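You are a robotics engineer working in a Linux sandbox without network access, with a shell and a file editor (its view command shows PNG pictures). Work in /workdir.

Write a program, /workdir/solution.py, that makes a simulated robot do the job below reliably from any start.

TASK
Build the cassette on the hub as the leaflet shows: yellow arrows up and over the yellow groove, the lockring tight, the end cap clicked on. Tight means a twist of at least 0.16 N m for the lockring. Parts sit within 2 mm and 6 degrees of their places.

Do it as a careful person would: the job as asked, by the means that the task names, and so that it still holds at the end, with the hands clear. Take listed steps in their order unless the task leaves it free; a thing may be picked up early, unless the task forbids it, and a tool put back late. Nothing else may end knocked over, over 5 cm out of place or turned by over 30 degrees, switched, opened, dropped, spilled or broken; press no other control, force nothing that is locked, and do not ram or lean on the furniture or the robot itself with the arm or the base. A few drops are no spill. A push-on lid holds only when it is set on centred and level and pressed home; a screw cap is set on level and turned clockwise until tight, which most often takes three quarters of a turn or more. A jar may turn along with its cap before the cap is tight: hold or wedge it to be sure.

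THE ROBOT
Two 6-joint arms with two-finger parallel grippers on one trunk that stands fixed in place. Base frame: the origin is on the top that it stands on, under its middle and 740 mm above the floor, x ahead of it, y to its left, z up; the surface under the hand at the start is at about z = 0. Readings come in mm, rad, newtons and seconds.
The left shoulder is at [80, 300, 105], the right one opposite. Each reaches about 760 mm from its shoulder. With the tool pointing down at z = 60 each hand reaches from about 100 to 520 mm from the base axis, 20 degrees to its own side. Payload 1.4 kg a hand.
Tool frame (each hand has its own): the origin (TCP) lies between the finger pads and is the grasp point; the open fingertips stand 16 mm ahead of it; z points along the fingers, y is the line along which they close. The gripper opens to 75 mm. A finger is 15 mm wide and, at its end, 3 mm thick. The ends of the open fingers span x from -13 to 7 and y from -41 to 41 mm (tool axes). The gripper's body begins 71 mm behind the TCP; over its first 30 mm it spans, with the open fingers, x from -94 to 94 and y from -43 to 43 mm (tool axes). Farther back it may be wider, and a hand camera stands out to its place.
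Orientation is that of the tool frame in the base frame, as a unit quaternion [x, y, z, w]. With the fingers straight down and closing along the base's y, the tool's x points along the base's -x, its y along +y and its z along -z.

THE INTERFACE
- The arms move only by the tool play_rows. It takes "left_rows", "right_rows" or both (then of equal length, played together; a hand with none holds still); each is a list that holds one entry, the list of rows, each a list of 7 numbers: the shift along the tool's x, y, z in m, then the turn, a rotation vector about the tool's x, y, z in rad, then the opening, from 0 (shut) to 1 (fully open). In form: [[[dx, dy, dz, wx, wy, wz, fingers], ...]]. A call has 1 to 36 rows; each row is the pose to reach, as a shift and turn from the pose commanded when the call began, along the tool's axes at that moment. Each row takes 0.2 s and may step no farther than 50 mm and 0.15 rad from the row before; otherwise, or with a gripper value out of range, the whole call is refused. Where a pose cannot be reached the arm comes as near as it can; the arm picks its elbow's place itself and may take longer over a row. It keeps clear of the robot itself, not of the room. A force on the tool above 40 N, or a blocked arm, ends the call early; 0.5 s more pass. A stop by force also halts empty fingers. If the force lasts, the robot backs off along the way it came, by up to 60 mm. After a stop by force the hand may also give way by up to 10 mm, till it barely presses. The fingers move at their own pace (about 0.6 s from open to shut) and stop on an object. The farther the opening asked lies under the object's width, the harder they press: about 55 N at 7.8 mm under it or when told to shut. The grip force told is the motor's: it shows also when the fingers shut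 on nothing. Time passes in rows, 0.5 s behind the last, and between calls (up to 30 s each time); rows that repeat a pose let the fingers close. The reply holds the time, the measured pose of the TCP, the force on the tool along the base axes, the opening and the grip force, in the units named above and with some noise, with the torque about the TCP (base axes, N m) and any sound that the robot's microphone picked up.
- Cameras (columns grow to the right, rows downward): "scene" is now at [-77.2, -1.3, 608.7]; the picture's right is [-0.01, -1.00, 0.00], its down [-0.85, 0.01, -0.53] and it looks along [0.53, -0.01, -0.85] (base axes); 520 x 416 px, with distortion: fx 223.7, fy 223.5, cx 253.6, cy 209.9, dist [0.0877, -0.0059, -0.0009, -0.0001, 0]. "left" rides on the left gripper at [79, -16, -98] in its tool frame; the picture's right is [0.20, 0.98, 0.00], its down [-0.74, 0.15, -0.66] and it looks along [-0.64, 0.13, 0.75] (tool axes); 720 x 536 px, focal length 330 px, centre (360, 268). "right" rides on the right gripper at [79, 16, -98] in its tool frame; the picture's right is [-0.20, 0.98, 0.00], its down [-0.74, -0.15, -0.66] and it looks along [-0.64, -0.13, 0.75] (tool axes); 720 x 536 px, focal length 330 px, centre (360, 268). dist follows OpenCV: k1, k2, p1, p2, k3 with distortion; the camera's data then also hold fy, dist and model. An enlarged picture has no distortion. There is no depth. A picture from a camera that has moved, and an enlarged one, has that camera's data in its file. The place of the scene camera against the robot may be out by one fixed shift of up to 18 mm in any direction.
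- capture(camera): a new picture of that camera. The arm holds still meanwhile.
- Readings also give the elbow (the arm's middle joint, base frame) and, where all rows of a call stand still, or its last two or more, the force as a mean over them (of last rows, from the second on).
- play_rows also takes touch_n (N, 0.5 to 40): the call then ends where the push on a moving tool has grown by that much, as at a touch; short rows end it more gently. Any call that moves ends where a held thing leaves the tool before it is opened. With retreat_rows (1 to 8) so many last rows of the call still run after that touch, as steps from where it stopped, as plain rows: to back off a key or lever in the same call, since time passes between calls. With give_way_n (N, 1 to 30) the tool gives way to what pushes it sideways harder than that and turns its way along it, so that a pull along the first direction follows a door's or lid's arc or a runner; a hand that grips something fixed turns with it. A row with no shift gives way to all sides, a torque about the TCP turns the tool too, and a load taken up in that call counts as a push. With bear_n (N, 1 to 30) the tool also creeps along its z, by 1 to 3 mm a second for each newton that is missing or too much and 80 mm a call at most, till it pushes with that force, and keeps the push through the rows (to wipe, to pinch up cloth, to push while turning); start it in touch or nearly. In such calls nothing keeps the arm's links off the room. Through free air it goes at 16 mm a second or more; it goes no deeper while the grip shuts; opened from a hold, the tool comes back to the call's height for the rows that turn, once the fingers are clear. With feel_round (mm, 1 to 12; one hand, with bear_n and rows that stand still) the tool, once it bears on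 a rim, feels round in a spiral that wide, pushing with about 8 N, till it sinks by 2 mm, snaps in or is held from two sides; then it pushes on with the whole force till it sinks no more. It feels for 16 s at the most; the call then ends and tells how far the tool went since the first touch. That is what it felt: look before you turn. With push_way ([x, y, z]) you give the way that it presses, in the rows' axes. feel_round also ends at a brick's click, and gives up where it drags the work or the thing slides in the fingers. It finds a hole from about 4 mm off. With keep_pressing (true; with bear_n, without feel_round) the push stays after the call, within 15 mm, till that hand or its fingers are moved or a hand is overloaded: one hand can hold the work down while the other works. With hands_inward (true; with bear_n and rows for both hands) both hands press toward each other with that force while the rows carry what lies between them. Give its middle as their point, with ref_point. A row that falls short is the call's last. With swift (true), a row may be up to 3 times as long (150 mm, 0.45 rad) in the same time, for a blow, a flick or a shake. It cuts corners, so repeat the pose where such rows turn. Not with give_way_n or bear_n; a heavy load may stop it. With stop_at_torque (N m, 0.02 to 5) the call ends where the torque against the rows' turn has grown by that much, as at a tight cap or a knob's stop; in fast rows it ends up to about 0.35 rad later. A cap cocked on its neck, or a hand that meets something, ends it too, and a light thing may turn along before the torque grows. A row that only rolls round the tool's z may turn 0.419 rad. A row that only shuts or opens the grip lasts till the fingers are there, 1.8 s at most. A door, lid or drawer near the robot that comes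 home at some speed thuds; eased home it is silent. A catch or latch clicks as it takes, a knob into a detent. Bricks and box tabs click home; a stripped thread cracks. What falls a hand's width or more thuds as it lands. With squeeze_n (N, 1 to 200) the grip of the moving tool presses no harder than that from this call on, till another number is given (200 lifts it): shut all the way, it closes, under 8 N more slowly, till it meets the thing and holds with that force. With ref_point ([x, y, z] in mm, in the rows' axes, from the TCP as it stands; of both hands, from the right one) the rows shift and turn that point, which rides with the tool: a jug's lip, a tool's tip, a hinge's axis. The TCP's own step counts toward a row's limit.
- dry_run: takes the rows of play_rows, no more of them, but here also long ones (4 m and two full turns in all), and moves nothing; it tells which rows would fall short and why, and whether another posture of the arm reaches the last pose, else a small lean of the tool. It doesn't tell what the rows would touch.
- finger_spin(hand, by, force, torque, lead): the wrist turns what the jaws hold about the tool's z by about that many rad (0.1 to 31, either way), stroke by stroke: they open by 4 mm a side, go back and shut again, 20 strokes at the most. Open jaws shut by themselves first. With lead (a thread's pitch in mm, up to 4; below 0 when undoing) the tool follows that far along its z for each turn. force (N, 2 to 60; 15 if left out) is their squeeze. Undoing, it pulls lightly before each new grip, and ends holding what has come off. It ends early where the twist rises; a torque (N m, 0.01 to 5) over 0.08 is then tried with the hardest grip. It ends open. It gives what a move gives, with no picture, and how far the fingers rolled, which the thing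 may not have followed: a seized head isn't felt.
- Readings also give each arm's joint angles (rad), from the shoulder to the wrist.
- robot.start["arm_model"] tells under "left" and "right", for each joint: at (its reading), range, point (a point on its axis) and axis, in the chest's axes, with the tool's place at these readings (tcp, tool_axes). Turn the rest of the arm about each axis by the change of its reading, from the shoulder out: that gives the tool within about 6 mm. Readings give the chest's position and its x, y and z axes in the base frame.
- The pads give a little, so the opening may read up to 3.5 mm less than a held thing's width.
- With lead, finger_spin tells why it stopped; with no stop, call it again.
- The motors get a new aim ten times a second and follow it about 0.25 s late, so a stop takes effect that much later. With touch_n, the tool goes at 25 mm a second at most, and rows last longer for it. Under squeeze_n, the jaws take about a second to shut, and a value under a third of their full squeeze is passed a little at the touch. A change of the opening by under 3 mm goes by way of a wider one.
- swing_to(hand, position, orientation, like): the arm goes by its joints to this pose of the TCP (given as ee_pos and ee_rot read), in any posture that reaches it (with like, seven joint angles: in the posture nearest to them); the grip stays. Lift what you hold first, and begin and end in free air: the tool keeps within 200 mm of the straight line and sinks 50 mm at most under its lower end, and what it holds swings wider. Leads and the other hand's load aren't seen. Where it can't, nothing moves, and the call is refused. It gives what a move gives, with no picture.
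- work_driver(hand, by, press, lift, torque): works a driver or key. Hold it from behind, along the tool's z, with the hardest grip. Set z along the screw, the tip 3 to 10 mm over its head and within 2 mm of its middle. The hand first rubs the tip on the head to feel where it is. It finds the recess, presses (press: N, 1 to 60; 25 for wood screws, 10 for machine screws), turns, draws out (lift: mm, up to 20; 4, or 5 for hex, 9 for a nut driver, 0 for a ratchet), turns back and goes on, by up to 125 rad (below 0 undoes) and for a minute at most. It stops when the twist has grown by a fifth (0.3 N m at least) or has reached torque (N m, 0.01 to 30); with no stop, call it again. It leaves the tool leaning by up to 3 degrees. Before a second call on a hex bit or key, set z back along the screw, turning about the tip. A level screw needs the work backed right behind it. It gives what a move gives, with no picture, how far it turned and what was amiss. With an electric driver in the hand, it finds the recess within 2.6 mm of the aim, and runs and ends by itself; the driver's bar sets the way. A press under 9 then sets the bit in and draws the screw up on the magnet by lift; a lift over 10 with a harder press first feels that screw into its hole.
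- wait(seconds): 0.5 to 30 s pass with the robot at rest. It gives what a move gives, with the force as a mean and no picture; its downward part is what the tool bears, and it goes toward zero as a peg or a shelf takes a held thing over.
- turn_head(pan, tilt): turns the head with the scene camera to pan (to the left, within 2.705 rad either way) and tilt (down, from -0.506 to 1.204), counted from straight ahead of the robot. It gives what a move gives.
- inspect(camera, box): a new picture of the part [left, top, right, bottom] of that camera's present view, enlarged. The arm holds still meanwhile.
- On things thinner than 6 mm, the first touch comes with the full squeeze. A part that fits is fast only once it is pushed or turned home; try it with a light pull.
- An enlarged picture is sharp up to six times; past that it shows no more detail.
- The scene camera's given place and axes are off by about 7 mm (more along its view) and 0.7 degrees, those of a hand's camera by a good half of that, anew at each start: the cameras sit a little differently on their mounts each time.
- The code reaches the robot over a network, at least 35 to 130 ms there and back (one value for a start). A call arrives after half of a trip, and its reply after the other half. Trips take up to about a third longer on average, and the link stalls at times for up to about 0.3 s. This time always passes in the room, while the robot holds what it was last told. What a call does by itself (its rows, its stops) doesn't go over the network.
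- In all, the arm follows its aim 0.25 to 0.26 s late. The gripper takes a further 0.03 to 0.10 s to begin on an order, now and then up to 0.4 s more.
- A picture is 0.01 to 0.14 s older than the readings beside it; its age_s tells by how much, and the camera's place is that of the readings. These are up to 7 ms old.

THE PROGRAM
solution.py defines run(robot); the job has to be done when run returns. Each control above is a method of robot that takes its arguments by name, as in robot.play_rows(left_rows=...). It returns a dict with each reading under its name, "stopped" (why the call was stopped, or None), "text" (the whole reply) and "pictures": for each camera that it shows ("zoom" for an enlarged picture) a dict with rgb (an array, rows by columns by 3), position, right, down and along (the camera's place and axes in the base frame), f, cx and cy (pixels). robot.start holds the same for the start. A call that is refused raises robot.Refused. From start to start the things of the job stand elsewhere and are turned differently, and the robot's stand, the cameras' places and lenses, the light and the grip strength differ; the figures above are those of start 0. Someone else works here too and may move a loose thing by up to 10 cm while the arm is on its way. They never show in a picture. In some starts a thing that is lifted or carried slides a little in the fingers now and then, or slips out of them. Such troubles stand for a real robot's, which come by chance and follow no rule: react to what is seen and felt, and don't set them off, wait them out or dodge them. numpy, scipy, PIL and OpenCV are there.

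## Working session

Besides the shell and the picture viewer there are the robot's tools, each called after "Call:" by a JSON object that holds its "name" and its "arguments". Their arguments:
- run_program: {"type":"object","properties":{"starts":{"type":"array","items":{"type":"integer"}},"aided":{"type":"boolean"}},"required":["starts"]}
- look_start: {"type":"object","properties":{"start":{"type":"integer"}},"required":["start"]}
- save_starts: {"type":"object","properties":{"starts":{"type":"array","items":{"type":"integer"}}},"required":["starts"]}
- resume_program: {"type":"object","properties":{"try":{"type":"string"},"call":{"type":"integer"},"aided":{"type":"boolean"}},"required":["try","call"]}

Start 0 reads:
clock: 0.0
left_ee_pos: [397.6, 298.1, 111.9]
left_ee_rot: [-0.002, 1.0, -0.002, -0.011]
left_contact_force: [0.2, 0.1, 1.0]
left_wrist_torque: [0.0, -0.01, 0.0]
left_width: 75.0
left_gripper_force: 0.1
left_joint angles: [0.002, 0.45, 0.0, 1.328, 1.386, 1.567, 0.009]
left_elbow: [195.1, 300.0, 342.9]
right_ee_pos: [398.3, -296.4, 119.1]
right_ee_rot: [0.0, 1.0, 0.003, -0.015]
right_contact_force: [0.4, 1.0, -0.7]
right_wrist_torque: [0.02, -0.03, 0.03]
right_width: 75.0
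right_gripper_force: 0.1
right_joint angles: [0.007, 0.463, 0.0, 1.281, 1.426, 1.566, 0.007]
right_elbow: [198.0, -299.0, 341.0]
chest position: [-0.2, -0.0, 105.1]
chest axes: [[1.0, 0.0, 0.0], [0.0, 1.0, 0.0], [0.0, 0.0, 1.0]]
head pan, tilt: [-0.016, 1.012]
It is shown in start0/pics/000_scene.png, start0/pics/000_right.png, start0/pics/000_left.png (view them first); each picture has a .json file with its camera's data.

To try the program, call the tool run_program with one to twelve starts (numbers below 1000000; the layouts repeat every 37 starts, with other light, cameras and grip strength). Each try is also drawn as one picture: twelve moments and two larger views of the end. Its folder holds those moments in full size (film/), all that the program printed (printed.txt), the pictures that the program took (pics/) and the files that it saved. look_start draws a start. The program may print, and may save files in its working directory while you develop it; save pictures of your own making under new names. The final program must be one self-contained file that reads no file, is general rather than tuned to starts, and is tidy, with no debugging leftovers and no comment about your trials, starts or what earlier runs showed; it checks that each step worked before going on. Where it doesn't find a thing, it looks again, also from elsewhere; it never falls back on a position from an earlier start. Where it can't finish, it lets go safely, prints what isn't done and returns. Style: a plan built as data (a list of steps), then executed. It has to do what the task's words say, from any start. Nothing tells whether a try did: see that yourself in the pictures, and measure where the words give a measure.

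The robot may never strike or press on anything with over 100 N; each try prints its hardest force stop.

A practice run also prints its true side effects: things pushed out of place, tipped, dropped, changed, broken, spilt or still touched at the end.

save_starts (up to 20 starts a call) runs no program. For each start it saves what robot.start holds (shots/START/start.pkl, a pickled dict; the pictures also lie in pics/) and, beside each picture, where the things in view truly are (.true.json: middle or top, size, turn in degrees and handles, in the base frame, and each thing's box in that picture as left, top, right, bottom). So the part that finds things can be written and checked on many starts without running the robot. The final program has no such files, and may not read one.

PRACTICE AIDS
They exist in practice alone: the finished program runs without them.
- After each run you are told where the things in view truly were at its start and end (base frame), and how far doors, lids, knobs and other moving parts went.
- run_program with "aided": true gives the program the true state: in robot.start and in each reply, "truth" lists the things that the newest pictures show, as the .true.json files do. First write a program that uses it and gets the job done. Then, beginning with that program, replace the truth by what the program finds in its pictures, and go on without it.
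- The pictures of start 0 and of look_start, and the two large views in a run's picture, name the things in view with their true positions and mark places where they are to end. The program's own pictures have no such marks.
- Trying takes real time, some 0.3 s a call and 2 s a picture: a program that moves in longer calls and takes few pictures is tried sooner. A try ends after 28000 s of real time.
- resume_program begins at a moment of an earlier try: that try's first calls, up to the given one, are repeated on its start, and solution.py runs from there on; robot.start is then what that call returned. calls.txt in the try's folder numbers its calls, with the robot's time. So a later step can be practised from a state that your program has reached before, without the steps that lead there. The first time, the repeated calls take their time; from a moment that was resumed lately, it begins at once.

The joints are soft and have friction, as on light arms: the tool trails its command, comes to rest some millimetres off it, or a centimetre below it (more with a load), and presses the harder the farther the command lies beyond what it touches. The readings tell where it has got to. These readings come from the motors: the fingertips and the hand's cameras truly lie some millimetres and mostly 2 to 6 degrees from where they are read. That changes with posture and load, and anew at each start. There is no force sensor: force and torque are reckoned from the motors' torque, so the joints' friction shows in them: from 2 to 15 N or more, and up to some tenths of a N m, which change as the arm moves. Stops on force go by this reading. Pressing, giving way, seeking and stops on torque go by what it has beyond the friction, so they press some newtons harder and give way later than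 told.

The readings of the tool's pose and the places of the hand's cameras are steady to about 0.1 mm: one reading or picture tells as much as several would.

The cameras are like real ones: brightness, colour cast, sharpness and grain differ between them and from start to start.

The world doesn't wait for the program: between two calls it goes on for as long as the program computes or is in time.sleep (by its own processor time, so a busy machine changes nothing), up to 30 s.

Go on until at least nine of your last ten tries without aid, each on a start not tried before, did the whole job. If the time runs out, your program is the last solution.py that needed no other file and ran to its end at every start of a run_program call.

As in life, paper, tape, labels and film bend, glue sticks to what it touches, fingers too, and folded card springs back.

```bash
cd /workdir; ls -laR . | head -50; cat start0/pics/*.json; nproc; free -g; python3 -c "import numpy, scipy, cv2, PIL; print(numpy.__version__, scipy.__version__, cv2.__version__, PIL.__version__)"; python3 --version
```

```text
.:
total 16
drwxr-xr-x  4 agent agent 4096 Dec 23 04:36 .
drwxr-xr-x 22 root  root  4096 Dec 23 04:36 ..
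drwxr-xr-x  2 agent agent 4096 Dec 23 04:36 pics
drwxr-xr-x  3 agent agent 4096 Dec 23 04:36 start0

./pics:
total 8
drwxr-xr-x 2 agent agent 4096 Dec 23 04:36 .
drwxr-xr-x 4 agent agent 4096 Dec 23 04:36 ..

./start0:
total 12
drwxr-xr-x 3 agent agent 4096 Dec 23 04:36 .
drwxr-xr-x 4 agent agent 4096 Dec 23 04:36 ..
drwxr-xr-x 2 agent agent 4096 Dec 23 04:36 pics

./start0/pics:
total 1344
drwxr-xr-x 2 agent agent   4096 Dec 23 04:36 .
drwxr-xr-x 3 agent agent   4096 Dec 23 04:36 ..
-rw-r--r-- 1 agent agent    196 Jan  1  1970 000_left.json
-rw-r--r-- 1 agent agent 515056 Jan  1  1970 000_left.png
-rw-r--r-- 1 agent agent    197 Jan  1  1970 000_right.json
-rw-r--r-- 1 agent agent 471100 Jan  1  1970 000_right.png
-rw-r--r-- 1 agent agent    273 Jan  1  1970 000_scene.json
-rw-r--r-- 1 agent agent 362111 Jan  1  1970 000_scene.png
{"position": [321.7, 282.6, 211.6], "right": [-0.2066, 0.9784, -0.0002], "down": [0.7517, 0.1589, 0.6402], "along": [0.6264, 0.1322, -0.7683], "f": 330.4, "cx": 360.0, "cy": 268.0, "age_s": 0.035}{"position": [321.7, -280.7, 220.2], "right": [0.205, 0.9787, -0.0005], "down": [0.7564, -0.1581, 0.6347], "along": [0.6211, -0.1304, -0.7728], "f": 330.4, "cx": 360.0, "cy": 268.0, "age_s": 0.026}{"position": [-77.2, -1.3, 608.7], "right": [-0.0149, -0.9999, 0.0], "down": [-0.848, 0.0127, -0.5298], "along": [0.5297, -0.0079, -0.8481], "f": 223.7, "cx": 253.6, "cy": 209.9, "fy": 223.5, "dist": [0.0877, -0.0059, -0.0009, -0.0001, 0], "model": "radial", "age_s": 0.03}2
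               total        used        free      shared  buff/cache   available
Mem:               3           0           3           0           0           3
Swap:              0           0           0
2.3.5 1.16.1 4.12.0 12.3.0
Python 3.13.15
```

View /workdir/start0/pics/000_scene.png

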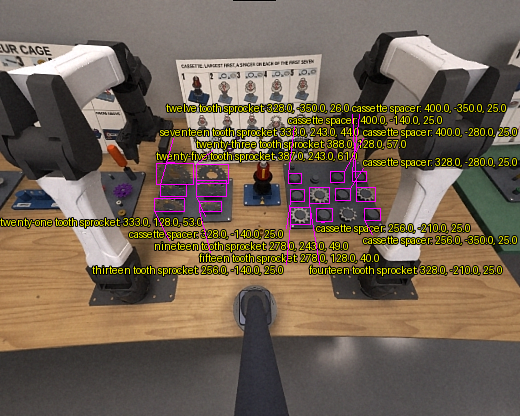

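View /workdir/start0/pics/000_right.png

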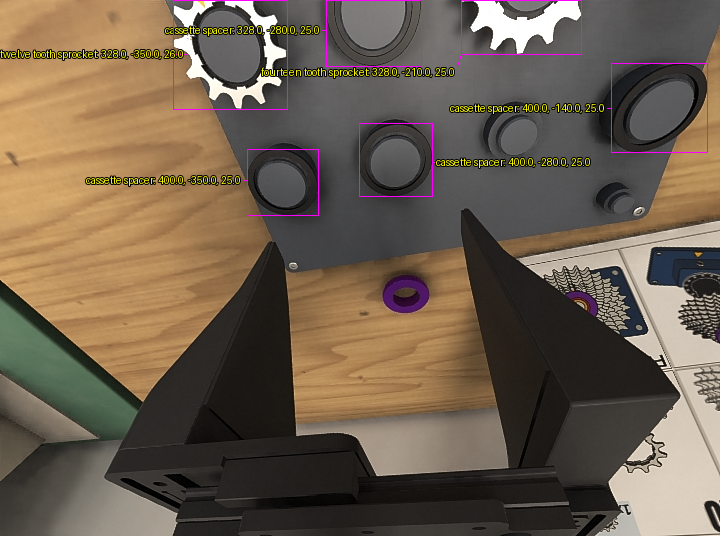

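View /workdir/start0/pics/000_left.png

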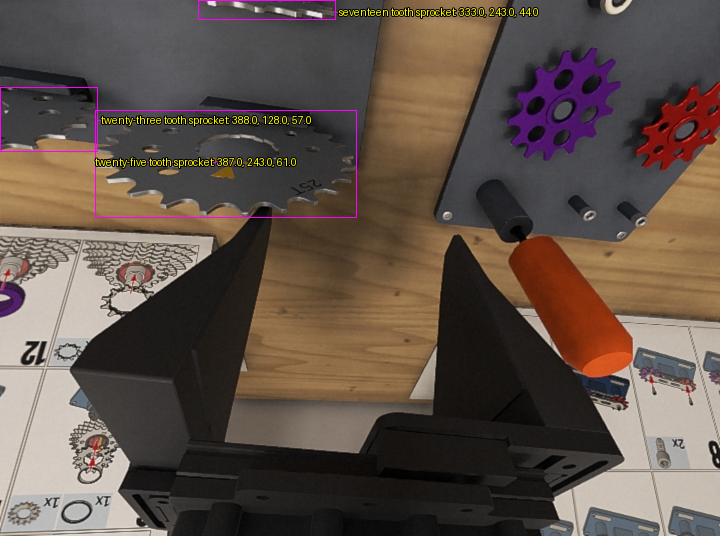

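Call:
{"name": "save_starts", "arguments": {"starts": [0,1,2,3,4,5,6,7,8,9,10,11]}}

```text
shots/0: start.pkl, pics/000_scene.true.json, pics/000_right.true.json, pics/000_left.true.json
shots/1: start.pkl, pics/000_scene.true.json, pics/000_right.true.json, pics/000_left.true.json
shots/2: start.pkl, pics/000_scene.true.json, pics/000_right.true.json, pics/000_left.true.json
shots/3: start.pkl, pics/000_scene.true.json, pics/000_right.true.json, pics/000_left.true.json
shots/4: start.pkl, pics/000_scene.true.json, pics/000_right.true.json, pics/000_left.true.json
shots/5: start.pkl, pics/000_scene.true.json, pics/000_right.true.json, pics/000_left.true.json
shots/6: start.pkl, pics/000_scene.true.json, pics/000_right.true.json, pics/000_left.true.json
shots/7: start.pkl, pics/000_scene.true.json, pics/000_right.true.json, pics/000_left.true.json
shots/8: start.pkl, pics/000_scene.true.json, pics/000_right.true.json, pics/000_left.true.json
shots/9: start.pkl, pics/000_scene.true.json, pics/000_right.true.json, pics/000_left.true.json
shots/10: start.pkl, pics/000_scene.true.json, pics/000_right.true.json, pics/000_left.true.json
shots/11: start.pkl, pics/000_scene.true.json, pics/000_right.true.json, pics/000_left.true.json
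```

Call:
{"name": "look_start", "arguments": {"start": 1}}

```text
clock: 0.0
left_ee_pos: [397.7, 298.9, 111.3]
left_ee_rot: [-0.003, 1.0, -0.002, -0.011]
left_contact_force: [-0.1, -0.9, 0.3]
left_wrist_torque: [-0.02, -0.04, 0.03]
left_width: 74.9
left_gripper_force: 0.0
left_joint angles: [0.0, 0.452, 0.0, 1.328, 1.386, 1.567, 0.007]
left_elbow: [195.1, 300.0, 342.8]
right_ee_pos: [398.1, -296.5, 120.0]
right_ee_rot: [0.001, 1.0, 0.003, -0.017]
right_contact_force: [0.0, -0.1, 0.3]
right_wrist_torque: [0.03, 0.03, -0.01]
right_width: 74.9
right_gripper_force: 0.0
right_joint angles: [0.007, 0.464, 0.0, 1.276, 1.433, 1.566, 0.009]
right_elbow: [198.0, -298.9, 341.0]
chest position: [0.0, -0.1, 104.9]
chest axes: [[1.0, 0.0, 0.0], [0.0, 1.0, 0.0], [0.0, 0.0, 1.0]]
head pan, tilt: [-0.065, 0.927]
pictures: runs/002_start1/pics/000_scene.png, runs/002_start1/pics/000_right.png, runs/002_start1/pics/000_left.png
```

```bash
cd /workdir; cat shots/0/pics/000_scene.true.json | python3 -c "
import json,sys
d=json.load(sys.stdin)
print(type(d))
for t in (d if isinstance(d,list) else d.items()): print(t)
"; python3 -c "
import pickle
s=pickle.load(open('shots/0/start.pkl','rb'))
for k,v in s.items():
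    if k=='pictures':
        for c,p in v.items(): print(c,{a:(b if a!='rgb' else b.shape) for a,b in p.items()})
    else: print(k,v)
"
```

```text
<class 'dict'>
('time_s', 0.0)
('things', [{'name': 'twenty-five tooth sprocket', 'centre': [387.0, 243.0, 61.0], 'size': [105.0, 105.0, 2.0], 'yaw': 90.0, 'tilt': 91, 'foot_top_z': [8.0, 113.0], 'box': [156, 163, 193, 184]}, {'name': 'cassette spacer', 'centre': [256.0, -210.0, 25.0], 'size': [43.0, 42.0, 2.0], 'yaw': -90.0, 'tilt': 0, 'foot_top_z': [24.0, 27.0], 'box': [316, 208, 332, 221]}, {'name': 'twenty-three tooth sprocket', 'centre': [388.0, 128.0, 57.0], 'size': [97.0, 97.0, 2.0], 'yaw': 90.0, 'tilt': 90, 'foot_top_z': [7.0, 106.0], 'box': [196, 164, 228, 183]}, {'name': 'cassette spacer', 'centre': [256.0, -350.0, 25.0], 'size': [43.0, 42.0, 2.0], 'yaw': -90.0, 'tilt': 0, 'foot_top_z': [24.0, 27.0], 'box': [364, 208, 380, 220]}, {'name': 'twenty-one tooth sprocket', 'centre': [333.0, 128.0, 53.0], 'size': [89.0, 89.0, 2.0], 'yaw': 90.0, 'tilt': 90, 'foot_top_z': [7.0, 98.0], 'box': [196, 180, 226, 196]}, {'name': 'cassette spacer', 'centre': [328.0, -140.0, 25.0], 'size': [43.0, 42.0, 2.0], 'yaw': -90.0, 'tilt': 0, 'foot_top_z': [24.0, 27.0], 'box': [290, 189, 304, 201]}, {'name': 'nineteen tooth sprocket', 'centre': [278.0, 243.0, 49.0], 'size': [81.0, 81.0, 2.0], 'yaw': 90.0, 'tilt': 90, 'foot_top_z': [8.0, 89.0], 'box': [154, 198, 184, 211]}, {'name': 'cassette spacer', 'centre': [328.0, -280.0, 25.0], 'size': [43.0, 42.0, 2.0], 'yaw': -90.0, 'tilt': 0, 'foot_top_z': [24.0, 27.0], 'box': [335, 188, 350, 200]}, {'name': 'seventeen tooth sprocket', 'centre': [333.0, 243.0, 44.0], 'size': [73.0, 73.0, 2.0], 'yaw': 90.0, 'tilt': 90, 'foot_top_z': [8.0, 81.0], 'box': [160, 184, 186, 196]}, {'name': 'cassette spacer',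 'centre': [400.0, -140.0, 25.0], 'size': [43.0, 42.0, 2.0], 'yaw': -90.0, 'tilt': 0, 'foot_top_z': [24.0, 27.0], 'box': [288, 173, 301, 183]}, {'name': 'fifteen tooth sprocket', 'centre': [278.0, 128.0, 40.0], 'size': [65.0, 65.0, 2.0], 'yaw': 90.0, 'tilt': 90, 'foot_top_z': [7.0, 73.0], 'box': [199, 201, 221, 211]}, {'name': 'cassette spacer', 'centre': [400.0, -280.0, 25.0], 'size': [43.0, 42.0, 2.0], 'yaw': -90.0, 'tilt': 0, 'foot_top_z': [24.0, 27.0], 'box': [330, 171, 344, 182]}, {'name': 'fourteen tooth sprocket', 'centre': [328.0, -210.0, 25.0], 'size': [61.0, 61.0, 2.0], 'yaw': -122.0, 'tilt': 0, 'foot_top_z': [24.0, 26.0], 'box': [309, 187, 329, 203]}, {'name': 'cassette spacer', 'centre': [400.0, -350.0, 25.0], 'size': [43.0, 42.0, 2.0], 'yaw': -90.0, 'tilt': 0, 'foot_top_z': [24.0, 27.0], 'box': [352, 171, 366, 181]}, {'name': 'thirteen tooth sprocket', 'centre': [256.0, -140.0, 25.0], 'size': [57.0, 57.0, 2.0], 'yaw': -99.0, 'tilt': 0, 'foot_top_z': [24.0, 26.0], 'box': [290, 207, 310, 224]}, {'name': 'twelve tooth sprocket', 'centre': [328.0, -350.0, 26.0], 'size': [53.0, 53.0, 4.0], 'yaw': -76.0, 'tilt': 0, 'foot_top_z': [24.0, 28.0], 'box': [356, 187, 375, 201]}])
stopped None
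text clock: 0.0
left_ee_pos: [397.6, 298.1, 111.9]
left_ee_rot: [-0.002, 1.0, -0.002, -0.011]
left_contact_force: [0.2, 0.1, 1.0]
left_wrist_torque: [0.0, -0.01, 0.0]
left_width: 75.0
left_gripper_force: 0.1
left_joint angles: [0.002, 0.45, 0.0, 1.328, 1.386, 1.567, 0.009]
left_elbow: [195.1, 300.0, 342.9]
right_ee_pos: [398.3, -296.4, 119.1]
right_ee_rot: [0.0, 1.0, 0.003, -0.015]
right_contact_force: [0.4, 1.0, -0.7]
right_wrist_torque: [0.02, -0.03, 0.03]
right_width: 75.0
right_gripper_force: 0.1
right_joint angles: [0.007, 0.463, 0.0, 1.281, 1.426, 1.566, 0.007]
right_elbow: [198.0, -299.0, 341.0]
chest position: [-0.2, -0.0, 105.1]
chest axes: [[1.0, 0.0, 0.0], [0.0, 1.0, 0.0], [0.0, 0.0, 1.0]]
head pan, tilt: [-0.016, 1.012]
clock 0.0
left_ee_pos [397.6, 298.1, 111.9]
left_ee_rot [-0.002, 1.0, -0.002, -0.011]
left_contact_force [0.2, 0.1, 1.0]
left_wrist_torque [0.0, -0.01, 0.0]
left_width 75.0
left_gripper_force 0.1
left_joint angles [0.002, 0.45, 0.0, 1.328, 1.386, 1.567, 0.009]
left_elbow [195.1, 300.0, 342.9]
right_ee_pos [398.3, -296.4, 119.1]
right_ee_rot [0.0, 1.0, 0.003, -0.015]
right_contact_force [0.4, 1.0, -0.7]
right_wrist_torque [0.02, -0.03, 0.03]
right_width 75.0
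right_gripper_force 0.1
right_joint angles [0.007, 0.463, 0.0, 1.281, 1.426, 1.566, 0.007]
right_elbow [198.0, -299.0, 341.0]
chest position [-0.2, -0.0, 105.1]
chest axes [[1.0, 0.0, 0.0], [0.0, 1.0, 0.0], [0.0, 0.0, 1.0]]
head pan, tilt [-0.016, 1.012]
scene {'position': array([-77.2,  -1.3, 608.7]), 'right': array([-0.0149, -0.9999,  0.    ]), 'down': array([-0.848 ,  0.0127, -0.5298]), 'along': array([ 0.5297, -0.0079, -0.8481]), 'f': 223.7, 'cx': 253.6, 'cy': 209.9, 'fy': 223.5, 'dist': array([ 0.0877, -0.0059, -0.0009, -0.0001,  0.    ]), 'model': 'radial', 'age_s': 0.03, 'rgb': (416, 520, 3)}
right {'position': array([ 321.7, -280.7,  220.2]), 'right': array([ 2.050e-01,  9.787e-01, -5.000e-04]), 'down': array([ 0.7564, -0.1581,  0.6347]), 'along': array([ 0.6211, -0.1304, -0.7728]), 'f': 330.4, 'cx': 360.0, 'cy': 268.0, 'age_s': 0.026, 'rgb': (536, 720, 3)}
left {'position': array([321.7, 282.6, 211.6]), 'right': array([-2.066e-01,  9.784e-01, -2.000e-04]), 'down': array([0.7517, 0.1589, 0.6402]), 'along': array([ 0.6264,  0.1322, -0.7683]), 'f': 330.4, 'cx': 360.0, 'cy': 268.0, 'age_s': 0.035, 'rgb': (536, 720, 3)}
arm_model {'left': {'at': [0.00262, 0.44977, 0.0, 1.32837, 1.38527, 1.56661, 0.00785], 'range': [[-2.58309, 3.01942], [-1.53589, 2.05949], [0.0, 0.0], [0.03491, 3.05433], [-1.53589, 1.53589], [0.03491, 3.10669], [-2.05949, 2.05949]], 'point': [[60.0, 300.0, -40.9], [80.0, 299.9, 0.0], [80.0, 299.9, 0.0], [194.8, 299.6, 237.8], [446.9, 299.0, 246.1], [484.8, 298.9, 171.2], [444.5, 298.8, 136.8]], 'axis': [[0.0, 0.0, -1.0], [0.0026, 1.0, 0.0], [0.0, 0.0, 0.0], [0.0026, 1.0, 0.0], [0.0026, 1.0, 0.0], [0.9998, -0.0026, -0.0219], [0.0219, 0.0042, 0.9998]], 'slides': [False, False, False, False, False, False, False], 'tcp': [397.6, 298.1, 6.8], 'tool_axes':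 [[-0.9997, -0.0053, 0.0219], [-0.0054, 1.0, -0.0041], [-0.0219, -0.0042, -0.9998]]}, 'right': {'at': [0.00646, 0.46304, 0.0, 1.28177, 1.42628, 1.56486, 0.00733], 'range': [[-2.58309, 3.01942], [-1.53589, 2.05949], [0.0, 0.0], [0.03491, 3.05433], [-1.53589, 1.53589], [0.03491, 3.10669], [-2.05949, 2.05949]], 'point': [[60.0, -300.0, -40.9], [80.0, -299.8, 0.0], [80.0, -299.8, 0.0], [197.9, -299.1, 236.2], [449.6, -297.5, 252.9], [486.9, -297.3, 177.8], [446.4, -297.3, 143.7]], 'axis': [[0.0, 0.0, 1.0], [-0.0064, 1.0, 0.0], [0.0, 0.0, 0.0], [-0.0064, 1.0, 0.0], [-0.0064, 1.0, 0.0], [-0.9995, -0.0064, 0.0295], [-0.0295, 0.0058, -0.9995]], 'slides': [False, False, False, False, False, False, False], 'tcp': [398.5, -296.5, 14.0], 'tool_axes': [[-0.9996, 0.0008, 0.0295], [0.001, 1.0, 0.0057], [-0.0295, 0.0058, -0.9995]]}}
```

View /workdir/runs/002_start1/pics/000_scene.png

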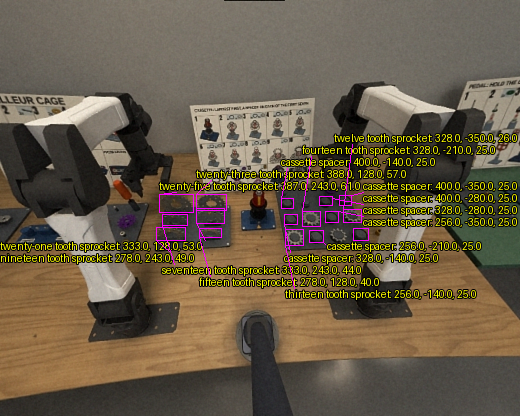

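```bash
cd /workdir; python3 -c "
import json,pickle
for s in range(12):
    print('--- start',s)
    seen={}
    for c in ['scene','right','left']:
        d=json.load(open(f'shots/{s}/pics/000_{c}.true.json'))
        for k in d:
            if k not in ('time_s','things'): print(k,d[k])
        for t in d['things']:
            seen[(t['name'],tuple(t['centre']))]=t
    for k,t in sorted(seen.items()):
        if s<3 or 'spacer' not in t['name']: print({a:b for a,b in t.items() if a not in('box',)})
" | cut -c1-200 | head -150
```

```text
--- start 0
{'name': 'cassette spacer', 'centre': [256.0, -350.0, 25.0], 'size': [43.0, 42.0, 2.0], 'yaw': -90.0, 'tilt': 0, 'foot_top_z': [24.0, 27.0]}
{'name': 'cassette spacer', 'centre': [256.0, -210.0, 25.0], 'size': [43.0, 42.0, 2.0], 'yaw': -90.0, 'tilt': 0, 'foot_top_z': [24.0, 27.0]}
{'name': 'cassette spacer', 'centre': [328.0, -280.0, 25.0], 'size': [43.0, 42.0, 2.0], 'yaw': -90.0, 'tilt': 0, 'foot_top_z': [24.0, 27.0]}
{'name': 'cassette spacer', 'centre': [328.0, -140.0, 25.0], 'size': [43.0, 42.0, 2.0], 'yaw': -90.0, 'tilt': 0, 'foot_top_z': [24.0, 27.0]}
{'name': 'cassette spacer', 'centre': [400.0, -350.0, 25.0], 'size': [43.0, 42.0, 2.0], 'yaw': -90.0, 'tilt': 0, 'foot_top_z': [24.0, 27.0]}
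{'name': 'cassette spacer', 'centre': [400.0, -280.0, 25.0], 'size': [43.0, 42.0, 2.0], 'yaw': -90.0, 'tilt': 0, 'foot_top_z': [24.0, 27.0]}
{'name': 'cassette spacer', 'centre': [400.0, -140.0, 25.0], 'size': [43.0, 42.0, 2.0], 'yaw': -90.0, 'tilt': 0, 'foot_top_z': [24.0, 27.0]}
{'name': 'fifteen tooth sprocket', 'centre': [278.0, 128.0, 40.0], 'size': [65.0, 65.0, 2.0], 'yaw': 90.0, 'tilt': 90, 'foot_top_z': [7.0, 73.0]}
{'name': 'fourteen tooth sprocket', 'centre': [328.0, -210.0, 25.0], 'size': [61.0, 61.0, 2.0], 'yaw': -122.0, 'tilt': 0, 'foot_top_z': [24.0, 26.0]}
{'name': 'nineteen tooth sprocket', 'centre': [278.0, 243.0, 49.0], 'size': [81.0, 81.0, 2.0], 'yaw': 90.0, 'tilt': 90, 'foot_top_z': [8.0, 89.0]}
{'name': 'seventeen tooth sprocket', 'centre': [333.0, 243.0, 44.0], 'size': [73.0, 73.0, 2.0], 'yaw': 90.0, 'tilt': 90, 'foot_top_z': [8.0, 81.0]}
{'name': 'thirteen tooth sprocket', 'centre': [256.0, -140.0, 25.0], 'size': [57.0, 57.0, 2.0], 'yaw': -99.0, 'tilt': 0, 'foot_top_z': [24.0, 26.0]}
{'name': 'twelve tooth sprocket', 'centre': [328.0, -350.0, 26.0], 'size': [53.0, 53.0, 4.0], 'yaw': -76.0, 'tilt': 0, 'foot_top_z': [24.0, 28.0]}
{'name': 'twenty-five tooth sprocket', 'centre': [387.0, 243.0, 61.0], 'size': [105.0, 105.0, 2.0], 'yaw': 90.0, 'tilt': 91, 'foot_top_z': [8.0, 113.0]}
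{'name': 'twenty-one tooth sprocket', 'centre': [333.0, 128.0, 53.0], 'size': [89.0, 89.0, 2.0], 'yaw': 90.0, 'tilt': 90, 'foot_top_z': [7.0, 98.0]}
{'name': 'twenty-three tooth sprocket', 'centre': [388.0, 128.0, 57.0], 'size': [97.0, 97.0, 2.0], 'yaw': 90.0, 'tilt': 90, 'foot_top_z': [7.0, 106.0]}
--- start 1
{'name': 'cassette spacer', 'centre': [256.0, -350.0, 25.0], 'size': [43.0, 42.0, 2.0], 'yaw': -90.0, 'tilt': 0, 'foot_top_z': [24.0, 27.0]}
{'name': 'cassette spacer', 'centre': [256.0, -210.0, 25.0], 'size': [43.0, 42.0, 2.0], 'yaw': -90.0, 'tilt': 0, 'foot_top_z': [24.0, 27.0]}
{'name': 'cassette spacer', 'centre': [328.0, -280.0, 25.0], 'size': [43.0, 42.0, 2.0], 'yaw': -90.0, 'tilt': 0, 'foot_top_z': [24.0, 27.0]}
{'name': 'cassette spacer', 'centre': [328.0, -140.0, 25.0], 'size': [43.0, 42.0, 2.0], 'yaw': -90.0, 'tilt': 0, 'foot_top_z': [24.0, 27.0]}
{'name': 'cassette spacer', 'centre': [400.0, -350.0, 25.0], 'size': [43.0, 42.0, 2.0], 'yaw': -90.0, 'tilt': 0, 'foot_top_z': [24.0, 27.0]}
{'name': 'cassette spacer', 'centre': [400.0, -280.0, 25.0], 'size': [43.0, 42.0, 2.0], 'yaw': -90.0, 'tilt': 0, 'foot_top_z': [24.0, 27.0]}
{'name': 'cassette spacer', 'centre': [400.0, -140.0, 25.0], 'size': [43.0, 42.0, 2.0], 'yaw': -90.0, 'tilt': 0, 'foot_top_z': [24.0, 27.0]}
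{'name': 'fifteen tooth sprocket', 'centre': [278.0, 128.0, 40.0], 'size': [65.0, 65.0, 2.0], 'yaw': 90.0, 'tilt': 90, 'foot_top_z': [7.0, 73.0]}
{'name': 'fourteen tooth sprocket', 'centre': [328.0, -210.0, 25.0], 'size': [61.0, 61.0, 2.0], 'yaw': -122.0, 'tilt': 0, 'foot_top_z': [24.0, 26.0]}
{'name': 'nineteen tooth sprocket', 'centre': [278.0, 243.0, 49.0], 'size': [81.0, 81.0, 2.0], 'yaw': 90.0, 'tilt': 90, 'foot_top_z': [8.0, 89.0]}
{'name': 'seventeen tooth sprocket', 'centre': [333.0, 243.0, 44.0], 'size': [73.0, 73.0, 2.0], 'yaw': 90.0, 'tilt': 90, 'foot_top_z': [8.0, 81.0]}
{'name': 'thirteen tooth sprocket', 'centre': [256.0, -140.0, 25.0], 'size': [57.0, 57.0, 2.0], 'yaw': -99.0, 'tilt': 0, 'foot_top_z': [24.0, 26.0]}
{'name': 'twelve tooth sprocket', 'centre': [328.0, -350.0, 26.0], 'size': [53.0, 53.0, 4.0], 'yaw': -76.0, 'tilt': 0, 'foot_top_z': [24.0, 28.0]}
{'name': 'twenty-five tooth sprocket', 'centre': [387.0, 243.0, 61.0], 'size': [105.0, 105.0, 2.0], 'yaw': 90.0, 'tilt': 91, 'foot_top_z': [8.0, 113.0]}
{'name': 'twenty-one tooth sprocket', 'centre': [333.0, 128.0, 53.0], 'size': [89.0, 89.0, 2.0], 'yaw': 90.0, 'tilt': 90, 'foot_top_z': [7.0, 98.0]}
{'name': 'twenty-three tooth sprocket', 'centre': [388.0, 128.0, 57.0], 'size': [97.0, 97.0, 2.0], 'yaw': 90.0, 'tilt': 90, 'foot_top_z': [7.0, 106.0]}
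--- start 2
{'name': 'cassette spacer', 'centre': [256.0, -350.0, 25.0], 'size': [43.0, 42.0, 2.0], 'yaw': -90.0, 'tilt': 0, 'foot_top_z': [24.0, 27.0]}
{'name': 'cassette spacer', 'centre': [256.0, -210.0, 25.0], 'size': [43.0, 42.0, 2.0], 'yaw': -90.0, 'tilt': 0, 'foot_top_z': [24.0, 27.0]}
{'name': 'cassette spacer', 'centre': [328.0, -280.0, 25.0], 'size': [43.0, 42.0, 2.0], 'yaw': -90.0, 'tilt': 0, 'foot_top_z': [24.0, 27.0]}
{'name': 'cassette spacer', 'centre': [328.0, -140.0, 25.0], 'size': [43.0, 42.0, 2.0], 'yaw': -90.0, 'tilt': 0, 'foot_top_z': [24.0, 27.0]}
{'name': 'cassette spacer', 'centre': [400.0, -350.0, 25.0], 'size': [43.0, 42.0, 2.0], 'yaw': -90.0, 'tilt': 0, 'foot_top_z': [24.0, 27.0]}
{'name': 'cassette spacer', 'centre': [400.0, -280.0, 25.0], 'size': [43.0, 42.0, 2.0], 'yaw': -90.0, 'tilt': 0, 'foot_top_z': [24.0, 27.0]}
{'name': 'cassette spacer', 'centre': [400.0, -140.0, 25.0], 'size': [43.0, 42.0, 2.0], 'yaw': -90.0, 'tilt': 0, 'foot_top_z': [24.0, 27.0]}
{'name': 'fifteen tooth sprocket', 'centre': [278.0, 128.0, 40.0], 'size': [65.0, 65.0, 2.0], 'yaw': 90.0, 'tilt': 90, 'foot_top_z': [7.0, 73.0]}
{'name': 'fourteen tooth sprocket', 'centre': [328.0, -210.0, 25.0], 'size': [61.0, 61.0, 2.0], 'yaw': -122.0, 'tilt': 0, 'foot_top_z': [24.0, 26.0]}
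{'name': 'nineteen tooth sprocket', 'centre': [278.0, 243.0, 49.0], 'size': [81.0, 81.0, 2.0], 'yaw': 90.0, 'tilt': 90, 'foot_top_z': [8.0, 89.0]}
{'name': 'seventeen tooth sprocket', 'centre': [333.0, 243.0, 44.0], 'size': [73.0, 73.0, 2.0], 'yaw': 90.0, 'tilt': 90, 'foot_top_z': [8.0, 81.0]}
{'name': 'thirteen tooth sprocket', 'centre': [256.0, -140.0, 25.0], 'size': [57.0, 57.0, 2.0], 'yaw': -99.0, 'tilt': 0, 'foot_top_z': [24.0, 26.0]}
{'name': 'twelve tooth sprocket', 'centre': [328.0, -350.0, 26.0], 'size': [53.0, 53.0, 4.0], 'yaw': -76.0, 'tilt': 0, 'foot_top_z': [24.0, 28.0]}
{'name': 'twenty-five tooth sprocket', 'centre': [387.0, 243.0, 61.0], 'size': [105.0, 105.0, 2.0], 'yaw': 90.0, 'tilt': 92, 'foot_top_z': [8.0, 113.0]}
{'name': 'twenty-one tooth sprocket', 'centre': [333.0, 128.0, 53.0], 'size': [89.0, 89.0, 2.0], 'yaw': 90.0, 'tilt': 90, 'foot_top_z': [7.0, 98.0]}
{'name': 'twenty-three tooth sprocket', 'centre': [388.0, 128.0, 57.0], 'size': [97.0, 97.0, 2.0], 'yaw': 90.0, 'tilt': 90, 'foot_top_z': [7.0, 106.0]}
--- start 3
{'name': 'fifteen tooth sprocket', 'centre': [278.0, 128.0, 40.0], 'size': [65.0, 65.0, 2.0], 'yaw': 90.0, 'tilt': 90, 'foot_top_z': [7.0, 73.0]}
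{'name': 'fourteen tooth sprocket', 'centre': [328.0, -210.0, 25.0], 'size': [61.0, 61.0, 2.0], 'yaw': -122.0, 'tilt': 0, 'foot_top_z': [24.0, 26.0]}
{'name': 'nineteen tooth sprocket', 'centre': [278.0, 243.0, 49.0], 'size': [81.0, 81.0, 2.0], 'yaw': 90.0, 'tilt': 90, 'foot_top_z': [8.0, 89.0]}
{'name': 'seventeen tooth sprocket', 'centre': [333.0, 243.0, 44.0], 'size': [73.0, 73.0, 2.0], 'yaw': 90.0, 'tilt': 90, 'foot_top_z': [8.0, 81.0]}
{'name': 'thirteen tooth sprocket', 'centre': [256.0, -140.0, 25.0], 'size': [57.0, 57.0, 2.0], 'yaw': -99.0, 'tilt': 0, 'foot_top_z': [24.0, 26.0]}
{'name': 'twelve tooth sprocket', 'centre': [328.0, -350.0, 26.0], 'size': [53.0, 53.0, 4.0], 'yaw': -76.0, 'tilt': 0, 'foot_top_z': [24.0, 28.0]}
{'name': 'twenty-five tooth sprocket', 'centre': [387.0, 243.0, 61.0], 'size': [105.0, 105.0, 2.0], 'yaw': 90.0, 'tilt': 92, 'foot_top_z': [8.0, 113.0]}
{'name': 'twenty-one tooth sprocket', 'centre': [333.0, 128.0, 53.0], 'size': [89.0, 89.0, 2.0], 'yaw': 90.0, 'tilt': 90, 'foot_top_z': [7.0, 98.0]}
{'name': 'twenty-three tooth sprocket', 'centre': [388.0, 128.0, 57.0], 'size': [97.0, 97.0, 2.0], 'yaw': 90.0, 'tilt': 90, 'foot_top_z': [7.0, 106.0]}
--- start 4
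{'name': 'fifteen tooth sprocket', 'centre': [278.0, -172.0, 40.0], 'size': [65.0, 65.0, 2.0], 'yaw': 90.0, 'tilt': 90, 'foot_top_z': [7.0, 73.0]}
{'name': 'fourteen tooth sprocket', 'centre': [328.0, -510.0, 25.0], 'size': [61.0, 61.0, 2.0], 'yaw': -122.0, 'tilt': 0, 'foot_top_z': [24.0, 26.0]}
{'name': 'nineteen tooth sprocket', 'centre': [278.0, -57.0, 49.0], 'size': [81.0, 81.0, 2.0], 'yaw': 90.0, 'tilt': 90, 'foot_top_z': [8.0, 89.0]}
{'name': 'seventeen tooth sprocket', 'centre': [333.0, -57.0, 44.0], 'size': [73.0, 73.0, 2.0], 'yaw': 90.0, 'tilt': 90, 'foot_top_z': [8.0, 81.0]}
{'name': 'thirteen tooth sprocket', 'centre': [256.0, -440.0, 25.0], 'size': [57.0, 57.0, 2.0], 'yaw': -99.0, 'tilt': 0, 'foot_top_z': [24.0, 26.0]}
{'name': 'twelve tooth sprocket', 'centre': [328.0, -650.0, 26.0], 'size': [53.0, 53.0, 4.0], 'yaw': -76.0, 'tilt': 0, 'foot_top_z': [24.0, 28.0]}
{'name': 'twenty-five tooth sprocket', 'centre': [387.0, -57.0, 61.0], 'size': [105.0, 105.0, 2.0], 'yaw': 90.0, 'tilt': 91, 'foot_top_z': [8.0, 113.0]}
{'name': 'twenty-one tooth sprocket', 'centre': [333.0, -172.0, 53.0], 'size': [89.0, 89.0, 2.0], 'yaw': 90.0, 'tilt': 90, 'foot_top_z': [7.0, 98.0]}
{'name': 'twenty-three tooth sprocket', 'centre': [388.0, -172.0, 57.0], 'size': [97.0, 97.0, 2.0], 'yaw': 90.0, 'tilt': 90, 'foot_top_z': [7.0, 106.0]}
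--- start 5
{'name': 'fifteen tooth sprocket', 'centre': [278.0, 128.0, 40.0], 'size': [65.0, 65.0, 2.0], 'yaw': 90.0, 'tilt': 90, 'foot_top_z': [7.0, 73.0]}
{'name': 'fourteen tooth sprocket', 'centre': [328.0, -210.0, 25.0], 'size': [61.0, 61.0, 2.0], 'yaw': -122.0, 'tilt': 0, 'foot_top_z': [24.0, 26.0]}
{'name': 'nineteen tooth sprocket', 'centre': [278.0, 243.0, 49.0], 'size': [81.0, 81.0, 2.0], 'yaw': 90.0, 'tilt': 90, 'foot_top_z': [8.0, 89.0]}
{'name': 'seventeen tooth sprocket', 'centre': [333.0, 243.0, 44.0], 'size': [73.0, 73.0, 2.0], 'yaw': 90.0, 'tilt': 90, 'foot_top_z': [8.0, 81.0]}
{'name': 'thirteen tooth sprocket', 'centre': [256.0, -140.0, 25.0], 'size': [57.0, 57.0, 2.0], 'yaw': -99.0, 'tilt': 0, 'foot_top_z': [24.0, 26.0]}
{'name': 'twelve tooth sprocket', 'centre': [328.0, -350.0, 26.0], 'size': [53.0, 53.0, 4.0], 'yaw': -76.0, 'tilt': 0, 'foot_top_z': [24.0, 28.0]}
{'name': 'twenty-five tooth sprocket', 'centre': [387.0, 243.0, 61.0], 'size': [105.0, 105.0, 2.0], 'yaw': 90.0, 'tilt': 91, 'foot_top_z': [8.0, 113.0]}
{'name': 'twenty-one tooth sprocket', 'centre': [333.0, 128.0, 53.0], 'size': [89.0, 89.0, 2.0], 'yaw': 90.0, 'tilt': 90, 'foot_top_z': [7.0, 98.0]}
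{'name': 'twenty-three tooth sprocket', 'centre': [388.0, 128.0, 57.0], 'size': [97.0, 97.0, 2.0], 'yaw': 90.0, 'tilt': 90, 'foot_top_z': [7.0, 106.0]}
--- start 6
{'name': 'eleven tooth sprocket', 'centre': [206.0, -630.0, 26.0], 'size': [49.0, 49.0, 4.0], 'yaw': -53.0, 'tilt': 0, 'foot_top_z': [24.0, 28.0]}
{'name': 'fifteen tooth sprocket', 'centre': [228.0, -222.0, 40.0], 'size': [65.0, 65.0, 2.0], 'yaw': 90.0, 'tilt': 90, 'foot_top_z': [7.0, 73.0]}
{'name': 'fourteen tooth sprocket', 'centre': [278.0, -560.0, 25.0], 'size': [61.0, 61.0, 2.0], 'yaw': -122.0, 'tilt': 0, 'foot_top_z': [24.0, 26.0]}
{'name': 'nineteen tooth sprocket', 'centre': [228.0, -107.0, 49.0], 'size': [81.0, 81.0, 2.0], 'yaw': 90.0, 'tilt': 90, 'foot_top_z': [8.0, 89.0]}
{'name': 'seventeen tooth sprocket', 'centre': [283.0, -107.0, 44.0], 'size': [73.0, 73.0, 2.0], 'yaw': 90.0, 'tilt': 90, 'foot_top_z': [8.0, 81.0]}
{'name': 'thirteen tooth sprocket', 'centre': [206.0, -490.0, 25.0], 'size': [57.0, 57.0, 2.0], 'yaw': -99.0, 'tilt': 0, 'foot_top_z': [24.0, 26.0]}
{'name': 'twelve tooth sprocket', 'centre': [278.0, -700.0, 26.0], 'size': [53.0, 53.0, 4.0], 'yaw': -76.0, 'tilt': 0, 'foot_top_z': [24.0, 28.0]}
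{'name': 'twenty-five tooth sprocket', 'centre': [337.0, -107.0, 61.0], 'size': [105.0, 105.0, 2.0], 'yaw': 90.0, 'tilt': 91, 'foot_top_z': [8.0, 113.0]}
{'name': 'twenty-one tooth sprocket', 'centre': [283.0, -222.0, 53.0], 'size': [89.0, 89.0, 2.0], 'yaw': 90.0, 'tilt': 90, 'foot_top_z': [7.0, 98.0]}
{'name': 'twenty-three tooth sprocket', 'centre': [338.0, -222.0, 57.0], 'size': [97.0, 97.0, 2.0], 'yaw': 90.0, 'tilt': 90, 'foot_top_z': [7.0, 106.0]}
--- start 7
{'name': 'eleven tooth sprocket', 'centre': [206.0, -630.0, 26.0], 'size': [49.0, 49.0, 4.0], 'yaw': -53.0, 'tilt': 0, 'foot_top_z': [24.0, 28.0]}
{'name': 'fifteen tooth sprocket', 'centre': [228.0, -222.0, 40.0], 'size': [65.0, 65.0, 2.0], 'yaw': 90.0, 'tilt': 90, 'foot_top_z': [7.0, 73.0]}
{'name': 'fourteen tooth sprocket', 'centre': [278.0, -560.0, 25.0], 'size': [61.0, 61.0, 2.0], 'yaw': -122.0, 'tilt': 0, 'foot_top_z': [24.0, 26.0]}
{'name': 'nineteen tooth sprocket', 'centre': [228.0, -107.0, 49.0], 'size': [81.0, 81.0, 2.0], 'yaw': 90.0, 'tilt': 90, 'foot_top_z': [8.0, 89.0]}
{'name': 'seventeen tooth sprocket', 'centre': [283.0, -107.0, 44.0], 'size': [73.0, 73.0, 2.0], 'yaw': 90.0, 'tilt': 90, 'foot_top_z': [8.0, 81.0]}
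{'name': 'thirteen tooth sprocket', 'centre': [206.0, -490.0, 25.0], 'size': [57.0, 57.0, 2.0], 'yaw': -99.0, 'tilt': 0, 'foot_top_z': [24.0, 26.0]}
{'name': 'twelve tooth sprocket', 'centre': [278.0, -700.0, 26.0], 'size': [53.0, 53.0, 4.0], 'yaw': -76.0, 'tilt': 0, 'foot_top_z': [24.0, 28.0]}
{'name': 'twenty-five tooth sprocket', 'centre': [337.0, -107.0, 61.0], 'size': [105.0, 105.0, 2.0], 'yaw': 90.0, 'tilt': 91, 'foot_top_z': [8.0, 113.0]}
{'name': 'twenty-one tooth sprocket', 'centre': [283.0, -222.0, 53.0], 'size': [89.0, 89.0, 2.0], 'yaw': 90.0, 'tilt': 90, 'foot_top_z': [7.0, 98.0]}
{'name': 'twenty-three tooth sprocket', 'centre': [338.0, -222.0, 57.0], 'size': [97.0, 97.0, 2.0], 'yaw': 90.0, 'tilt': 90, 'foot_top_z': [7.0, 106.0]}
--- start 8
{'name': 'fifteen tooth sprocket', 'centre': [278.0, -122.0, 40.0], 'size': [65.0, 65.0, 2.0], 'yaw': 90.0, 'tilt': 90, 'foot_top_z': [7.0, 73.0]}
{'name': 'fourteen tooth sprocket', 'centre': [328.0, -460.0, 25.0], 'size': [61.0, 61.0, 2.0], 'yaw': -122.0, 'tilt': 0, 'foot_top_z': [24.0, 26.0]}
{'name': 'nineteen tooth sprocket', 'centre': [278.0, -7.0, 49.0], 'size': [81.0, 81.0, 2.0], 'yaw': 90.0, 'tilt': 90, 'foot_top_z': [8.0, 89.0]}
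{'name': 'seventeen tooth sprocket', 'centre': [333.0, -7.0, 44.0], 'size': [73.0, 73.0, 2.0], 'yaw': 90.0, 'tilt': 90, 'foot_top_z': [8.0, 81.0]}
{'name': 'thirteen tooth sprocket', 'centre': [256.0, -390.0, 25.0], 'size': [57.0, 57.0, 2.0], 'yaw': -99.0, 'tilt': 0, 'foot_top_z': [24.0, 26.0]}
{'name': 'twelve tooth sprocket', 'centre': [328.0, -600.0, 26.0], 'size': [53.0, 53.0, 4.0], 'yaw': -76.0, 'tilt': 0, 'foot_top_z': [24.0, 28.0]}
{'name': 'twenty-five tooth sprocket', 'centre': [387.0, -7.0, 61.0], 'size': [105.0, 105.0, 2.0], 'yaw': 90.0, 'tilt': 91, 'foot_top_z': [8.0, 113.0]}
{'name': 'twenty-one tooth sprocket', 'centre': [333.0, -122.0, 53.0], 'size': [89.0, 89.0, 2.0], 'yaw': 90.0, 'tilt': 90, 'foot_top_z': [7.0, 98.0]}
{'name': 'twenty-three tooth sprocket', 'centre': [388.0, -122.0, 57.0], 'size': [97.0, 97.0, 2.0], 'yaw': 90.0, 'tilt': 90, 'foot_top_z': [7.0, 106.0]}
--- start 9
{'name': 'fifteen tooth sprocket', 'centre': [278.0, 128.0, 40.0], 'size': [65.0, 65.0, 2.0], 'yaw': 90.0, 'tilt': 90, 'foot_top_z': [7.0, 73.0]}
{'name': 'fourteen tooth sprocket', 'centre': [328.0, -210.0, 25.0], 'size': [61.0, 61.0, 2.0], 'yaw': -122.0, 'tilt': 0, 'foot_top_z': [24.0, 26.0]}
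{'name': 'nineteen tooth sprocket', 'centre': [278.0, 243.0, 49.0], 'size': [81.0, 81.0, 2.0], 'yaw': 90.0, 'tilt': 90, 'foot_top_z': [8.0, 89.0]}
{'name': 'seventeen tooth sprocket', 'centre': [333.0, 243.0, 44.0], 'size': [73.0, 73.0, 2.0], 'yaw': 90.0, 'tilt': 90, 'foot_top_z': [8.0, 81.0]}
{'name': 'thirteen tooth sprocket', 'centre': [256.0, -140.0, 25.0], 'size': [57.0, 57.0, 2.0], 'yaw': -99.0, 'tilt': 0, 'foot_top_z': [24.0, 26.0]}
{'name': 'twelve tooth sprocket', 'centre': [328.0, -350.0, 26.0], 'size': [53.0, 53.0, 4.0], 'yaw': -76.0, 'tilt': 0, 'foot_top_z': [24.0, 28.0]}
{'name': 'twenty-five tooth sprocket', 'centre': [387.0, 243.0, 61.0], 'size': [105.0, 105.0, 2.0], 'yaw': 90.0, 'tilt': 91, 'foot_top_z': [8.0, 113.0]}
{'name': 'twenty-one tooth sprocket', 'centre': [333.0, 128.0, 53.0], 'size': [89.0, 89.0, 2.0], 'yaw': 90.0, 'tilt': 90, 'foot_top_z': [7.0, 98.0]}
{'name': 'twenty-three tooth sprocket', 'centre': [388.0, 128.0, 57.0], 'size': [97.0, 97.0, 2.0], 'yaw': 90.0, 'tilt': 90, 'foot_top_z': [7.0, 106.0]}
--- start 10
{'name': 'fifteen tooth sprocket', 'centre': [278.0, 128.0, 40.0], 'size': [65.0, 65.0, 2.0], 'yaw': 90.0, 'tilt': 90, 'foot_top_z': [7.0, 73.0]}
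{'name': 'fourteen tooth sprocket', 'centre': [328.0, -210.0, 25.0], 'size': [61.0, 61.0, 2.0], 'yaw': -122.0, 'tilt': 0, 'foot_top_z': [24.0, 26.0]}
{'name': 'nineteen tooth sprocket', 'centre': [278.0, 243.0, 49.0], 'size': [81.0, 81.0, 2.0], 'yaw': 90.0, 'tilt': 90, 'foot_top_z': [8.0, 89.0]}
{'name': 'seventeen tooth sprocket', 'centre': [333.0, 243.0, 44.0], 'size': [73.0, 73.0, 2.0], 'yaw': 90.0, 'tilt': 90, 'foot_top_z': [8.0, 81.0]}
{'name': 'thirteen tooth sprocket', 'centre': [256.0, -140.0, 25.0], 'size': [57.0, 57.0, 2.0], 'yaw': -99.0, 'tilt': 0, 'foot_top_z': [24.0, 26.0]}
{'name': 'twelve tooth sprocket', 'centre': [328.0, -350.0, 26.0], 'size': [53.0, 53.0, 4.0], 'yaw': -76.0, 'tilt': 0, 'foot_top_z': [24.0, 28.0]}
{'name': 'twenty-five tooth sprocket', 'centre': [387.0, 243.0, 61.0], 'size': [105.0, 105.0, 2.0], 'yaw': 90.0, 'tilt': 92, 'foot_top_z': [8.0, 113.0]}
{'name': 'twenty-one tooth sprocket', 'centre': [333.0, 128.0, 53.0], 'size': [89.0, 89.0, 2.0], 'yaw': 90.0, 'tilt': 90, 'foot_top_z': [7.0, 98.0]}
{'name': 'twenty-three tooth sprocket', 'centre': [388.0, 128.0, 57.0], 'size': [97.0, 97.0, 2.0], 'yaw': 90.0, 'tilt': 90, 'foot_top_z': [7.0, 106.0]}
--- start 11
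{'name': 'fifteen tooth sprocket', 'centre': [278.0, 128.0, 40.0], 'size': [65.0, 65.0, 2.0], 'yaw': 90.0, 'tilt': 90, 'foot_top_z': [7.0, 73.0]}
{'name': 'fourteen tooth sprocket', 'centre': [328.0, -210.0, 25.0], 'size': [61.0, 61.0, 2.0], 'yaw': -122.0, 'tilt': 0, 'foot_top_z': [24.0, 26.0]}
{'name': 'nineteen tooth sprocket', 'centre': [278.0, 243.0, 49.0], 'size': [81.0, 81.0, 2.0], 'yaw': 90.0, 'tilt': 90, 'foot_top_z': [8.0, 89.0]}
{'name': 'seventeen tooth sprocket', 'centre': [333.0, 243.0, 44.0], 'size': [73.0, 73.0, 2.0], 'yaw': 90.0, 'tilt': 90, 'foot_top_z': [8.0, 81.0]}
{'name': 'thirteen tooth sprocket', 'centre': [256.0, -140.0, 25.0], 'size': [57.0, 57.0, 2.0], 'yaw': -99.0, 'tilt': 0, 'foot_top_z': [24.0, 26.0]}
{'name': 'twelve tooth sprocket', 'centre': [328.0, -350.0, 26.0], 'size': [53.0, 53.0, 4.0], 'yaw': -76.0, 'tilt': 0, 'foot_top_z': [24.0, 28.0]}
{'name': 'twenty-five tooth sprocket', 'centre': [387.0, 243.0, 61.0], 'size': [105.0, 105.0, 2.0], 'yaw': 90.0, 'tilt': 91, 'foot_top_z': [8.0, 113.0]}
{'name': 'twenty-one tooth sprocket', 'centre': [333.0, 128.0, 53.0], 'size': [89.0, 89.0, 2.0], 'yaw': 90.0, 'tilt': 90, 'foot_top_z': [7.0, 98.0]}
{'name': 'twenty-three tooth sprocket', 'centre': [388.0, 128.0, 57.0], 'size': [97.0, 97.0, 2.0], 'yaw': 90.0, 'tilt': 90, 'foot_top_z': [7.0, 106.0]}
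```

Call:
{"name": "save_starts", "arguments": {"starts": [12,13,14,15,16,17,18,19,20,21,22,23,24]}}

```text
shots/12: start.pkl, pics/000_scene.true.json, pics/000_right.true.json, pics/000_left.true.json
shots/13: start.pkl, pics/000_scene.true.json, pics/000_right.true.json, pics/000_left.true.json
shots/14: start.pkl, pics/000_scene.true.json, pics/000_right.true.json, pics/000_left.true.json
shots/15: start.pkl, pics/000_scene.true.json, pics/000_right.true.json, pics/000_left.true.json
shots/16: start.pkl, pics/000_scene.true.json, pics/000_right.true.json, pics/000_left.true.json
shots/17: start.pkl, pics/000_scene.true.json, pics/000_right.true.json, pics/000_left.true.json
shots/18: start.pkl, pics/000_scene.true.json, pics/000_right.true.json, pics/000_left.true.json
shots/19: start.pkl, pics/000_scene.true.json, pics/000_right.true.json, pics/000_left.true.json
shots/20: start.pkl, pics/000_scene.true.json, pics/000_right.true.json, pics/000_left.true.json
shots/21: start.pkl, pics/000_scene.true.json, pics/000_right.true.json, pics/000_left.true.json
shots/22: start.pkl, pics/000_scene.true.json, pics/000_right.true.json, pics/000_left.true.json
shots/23: start.pkl, pics/000_scene.true.json, pics/000_right.true.json, pics/000_left.true.json
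shots/24: start.pkl, pics/000_scene.true.json, pics/000_right.true.json, pics/000_left.true.json
```

Call:
{"name": "save_starts", "arguments": {"starts": [25,26,27,28,29,30,31,32,33,34,35,36,37,41,43]}}

```text
shots/25: start.pkl, pics/000_scene.true.json, pics/000_right.true.json, pics/000_left.true.json
shots/26: start.pkl, pics/000_scene.true.json, pics/000_right.true.json, pics/000_left.true.json
shots/27: start.pkl, pics/000_scene.true.json, pics/000_right.true.json, pics/000_left.true.json
shots/28: start.pkl, pics/000_scene.true.json, pics/000_right.true.json, pics/000_left.true.json
shots/29: start.pkl, pics/000_scene.true.json, pics/000_right.true.json, pics/000_left.true.json
shots/30: start.pkl, pics/000_scene.true.json, pics/000_right.true.json, pics/000_left.true.json
shots/31: start.pkl, pics/000_scene.true.json, pics/000_right.true.json, pics/000_left.true.json
shots/32: start.pkl, pics/000_scene.true.json, pics/000_right.true.json, pics/000_left.true.json
shots/33: start.pkl, pics/000_scene.true.json, pics/000_right.true.json, pics/000_left.true.json
shots/34: start.pkl, pics/000_scene.true.json, pics/000_right.true.json, pics/000_left.true.json
shots/35: start.pkl, pics/000_scene.true.json, pics/000_right.true.json, pics/000_left.true.json
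shots/36: start.pkl, pics/000_scene.true.json, pics/000_right.true.json, pics/000_left.true.json
shots/37: start.pkl, pics/000_scene.true.json, pics/000_right.true.json, pics/000_left.true.json
shots/41: start.pkl, pics/000_scene.true.json, pics/000_right.true.json, pics/000_left.true.json
shots/43: start.pkl, pics/000_scene.true.json, pics/000_right.true.json, pics/000_left.true.json
```

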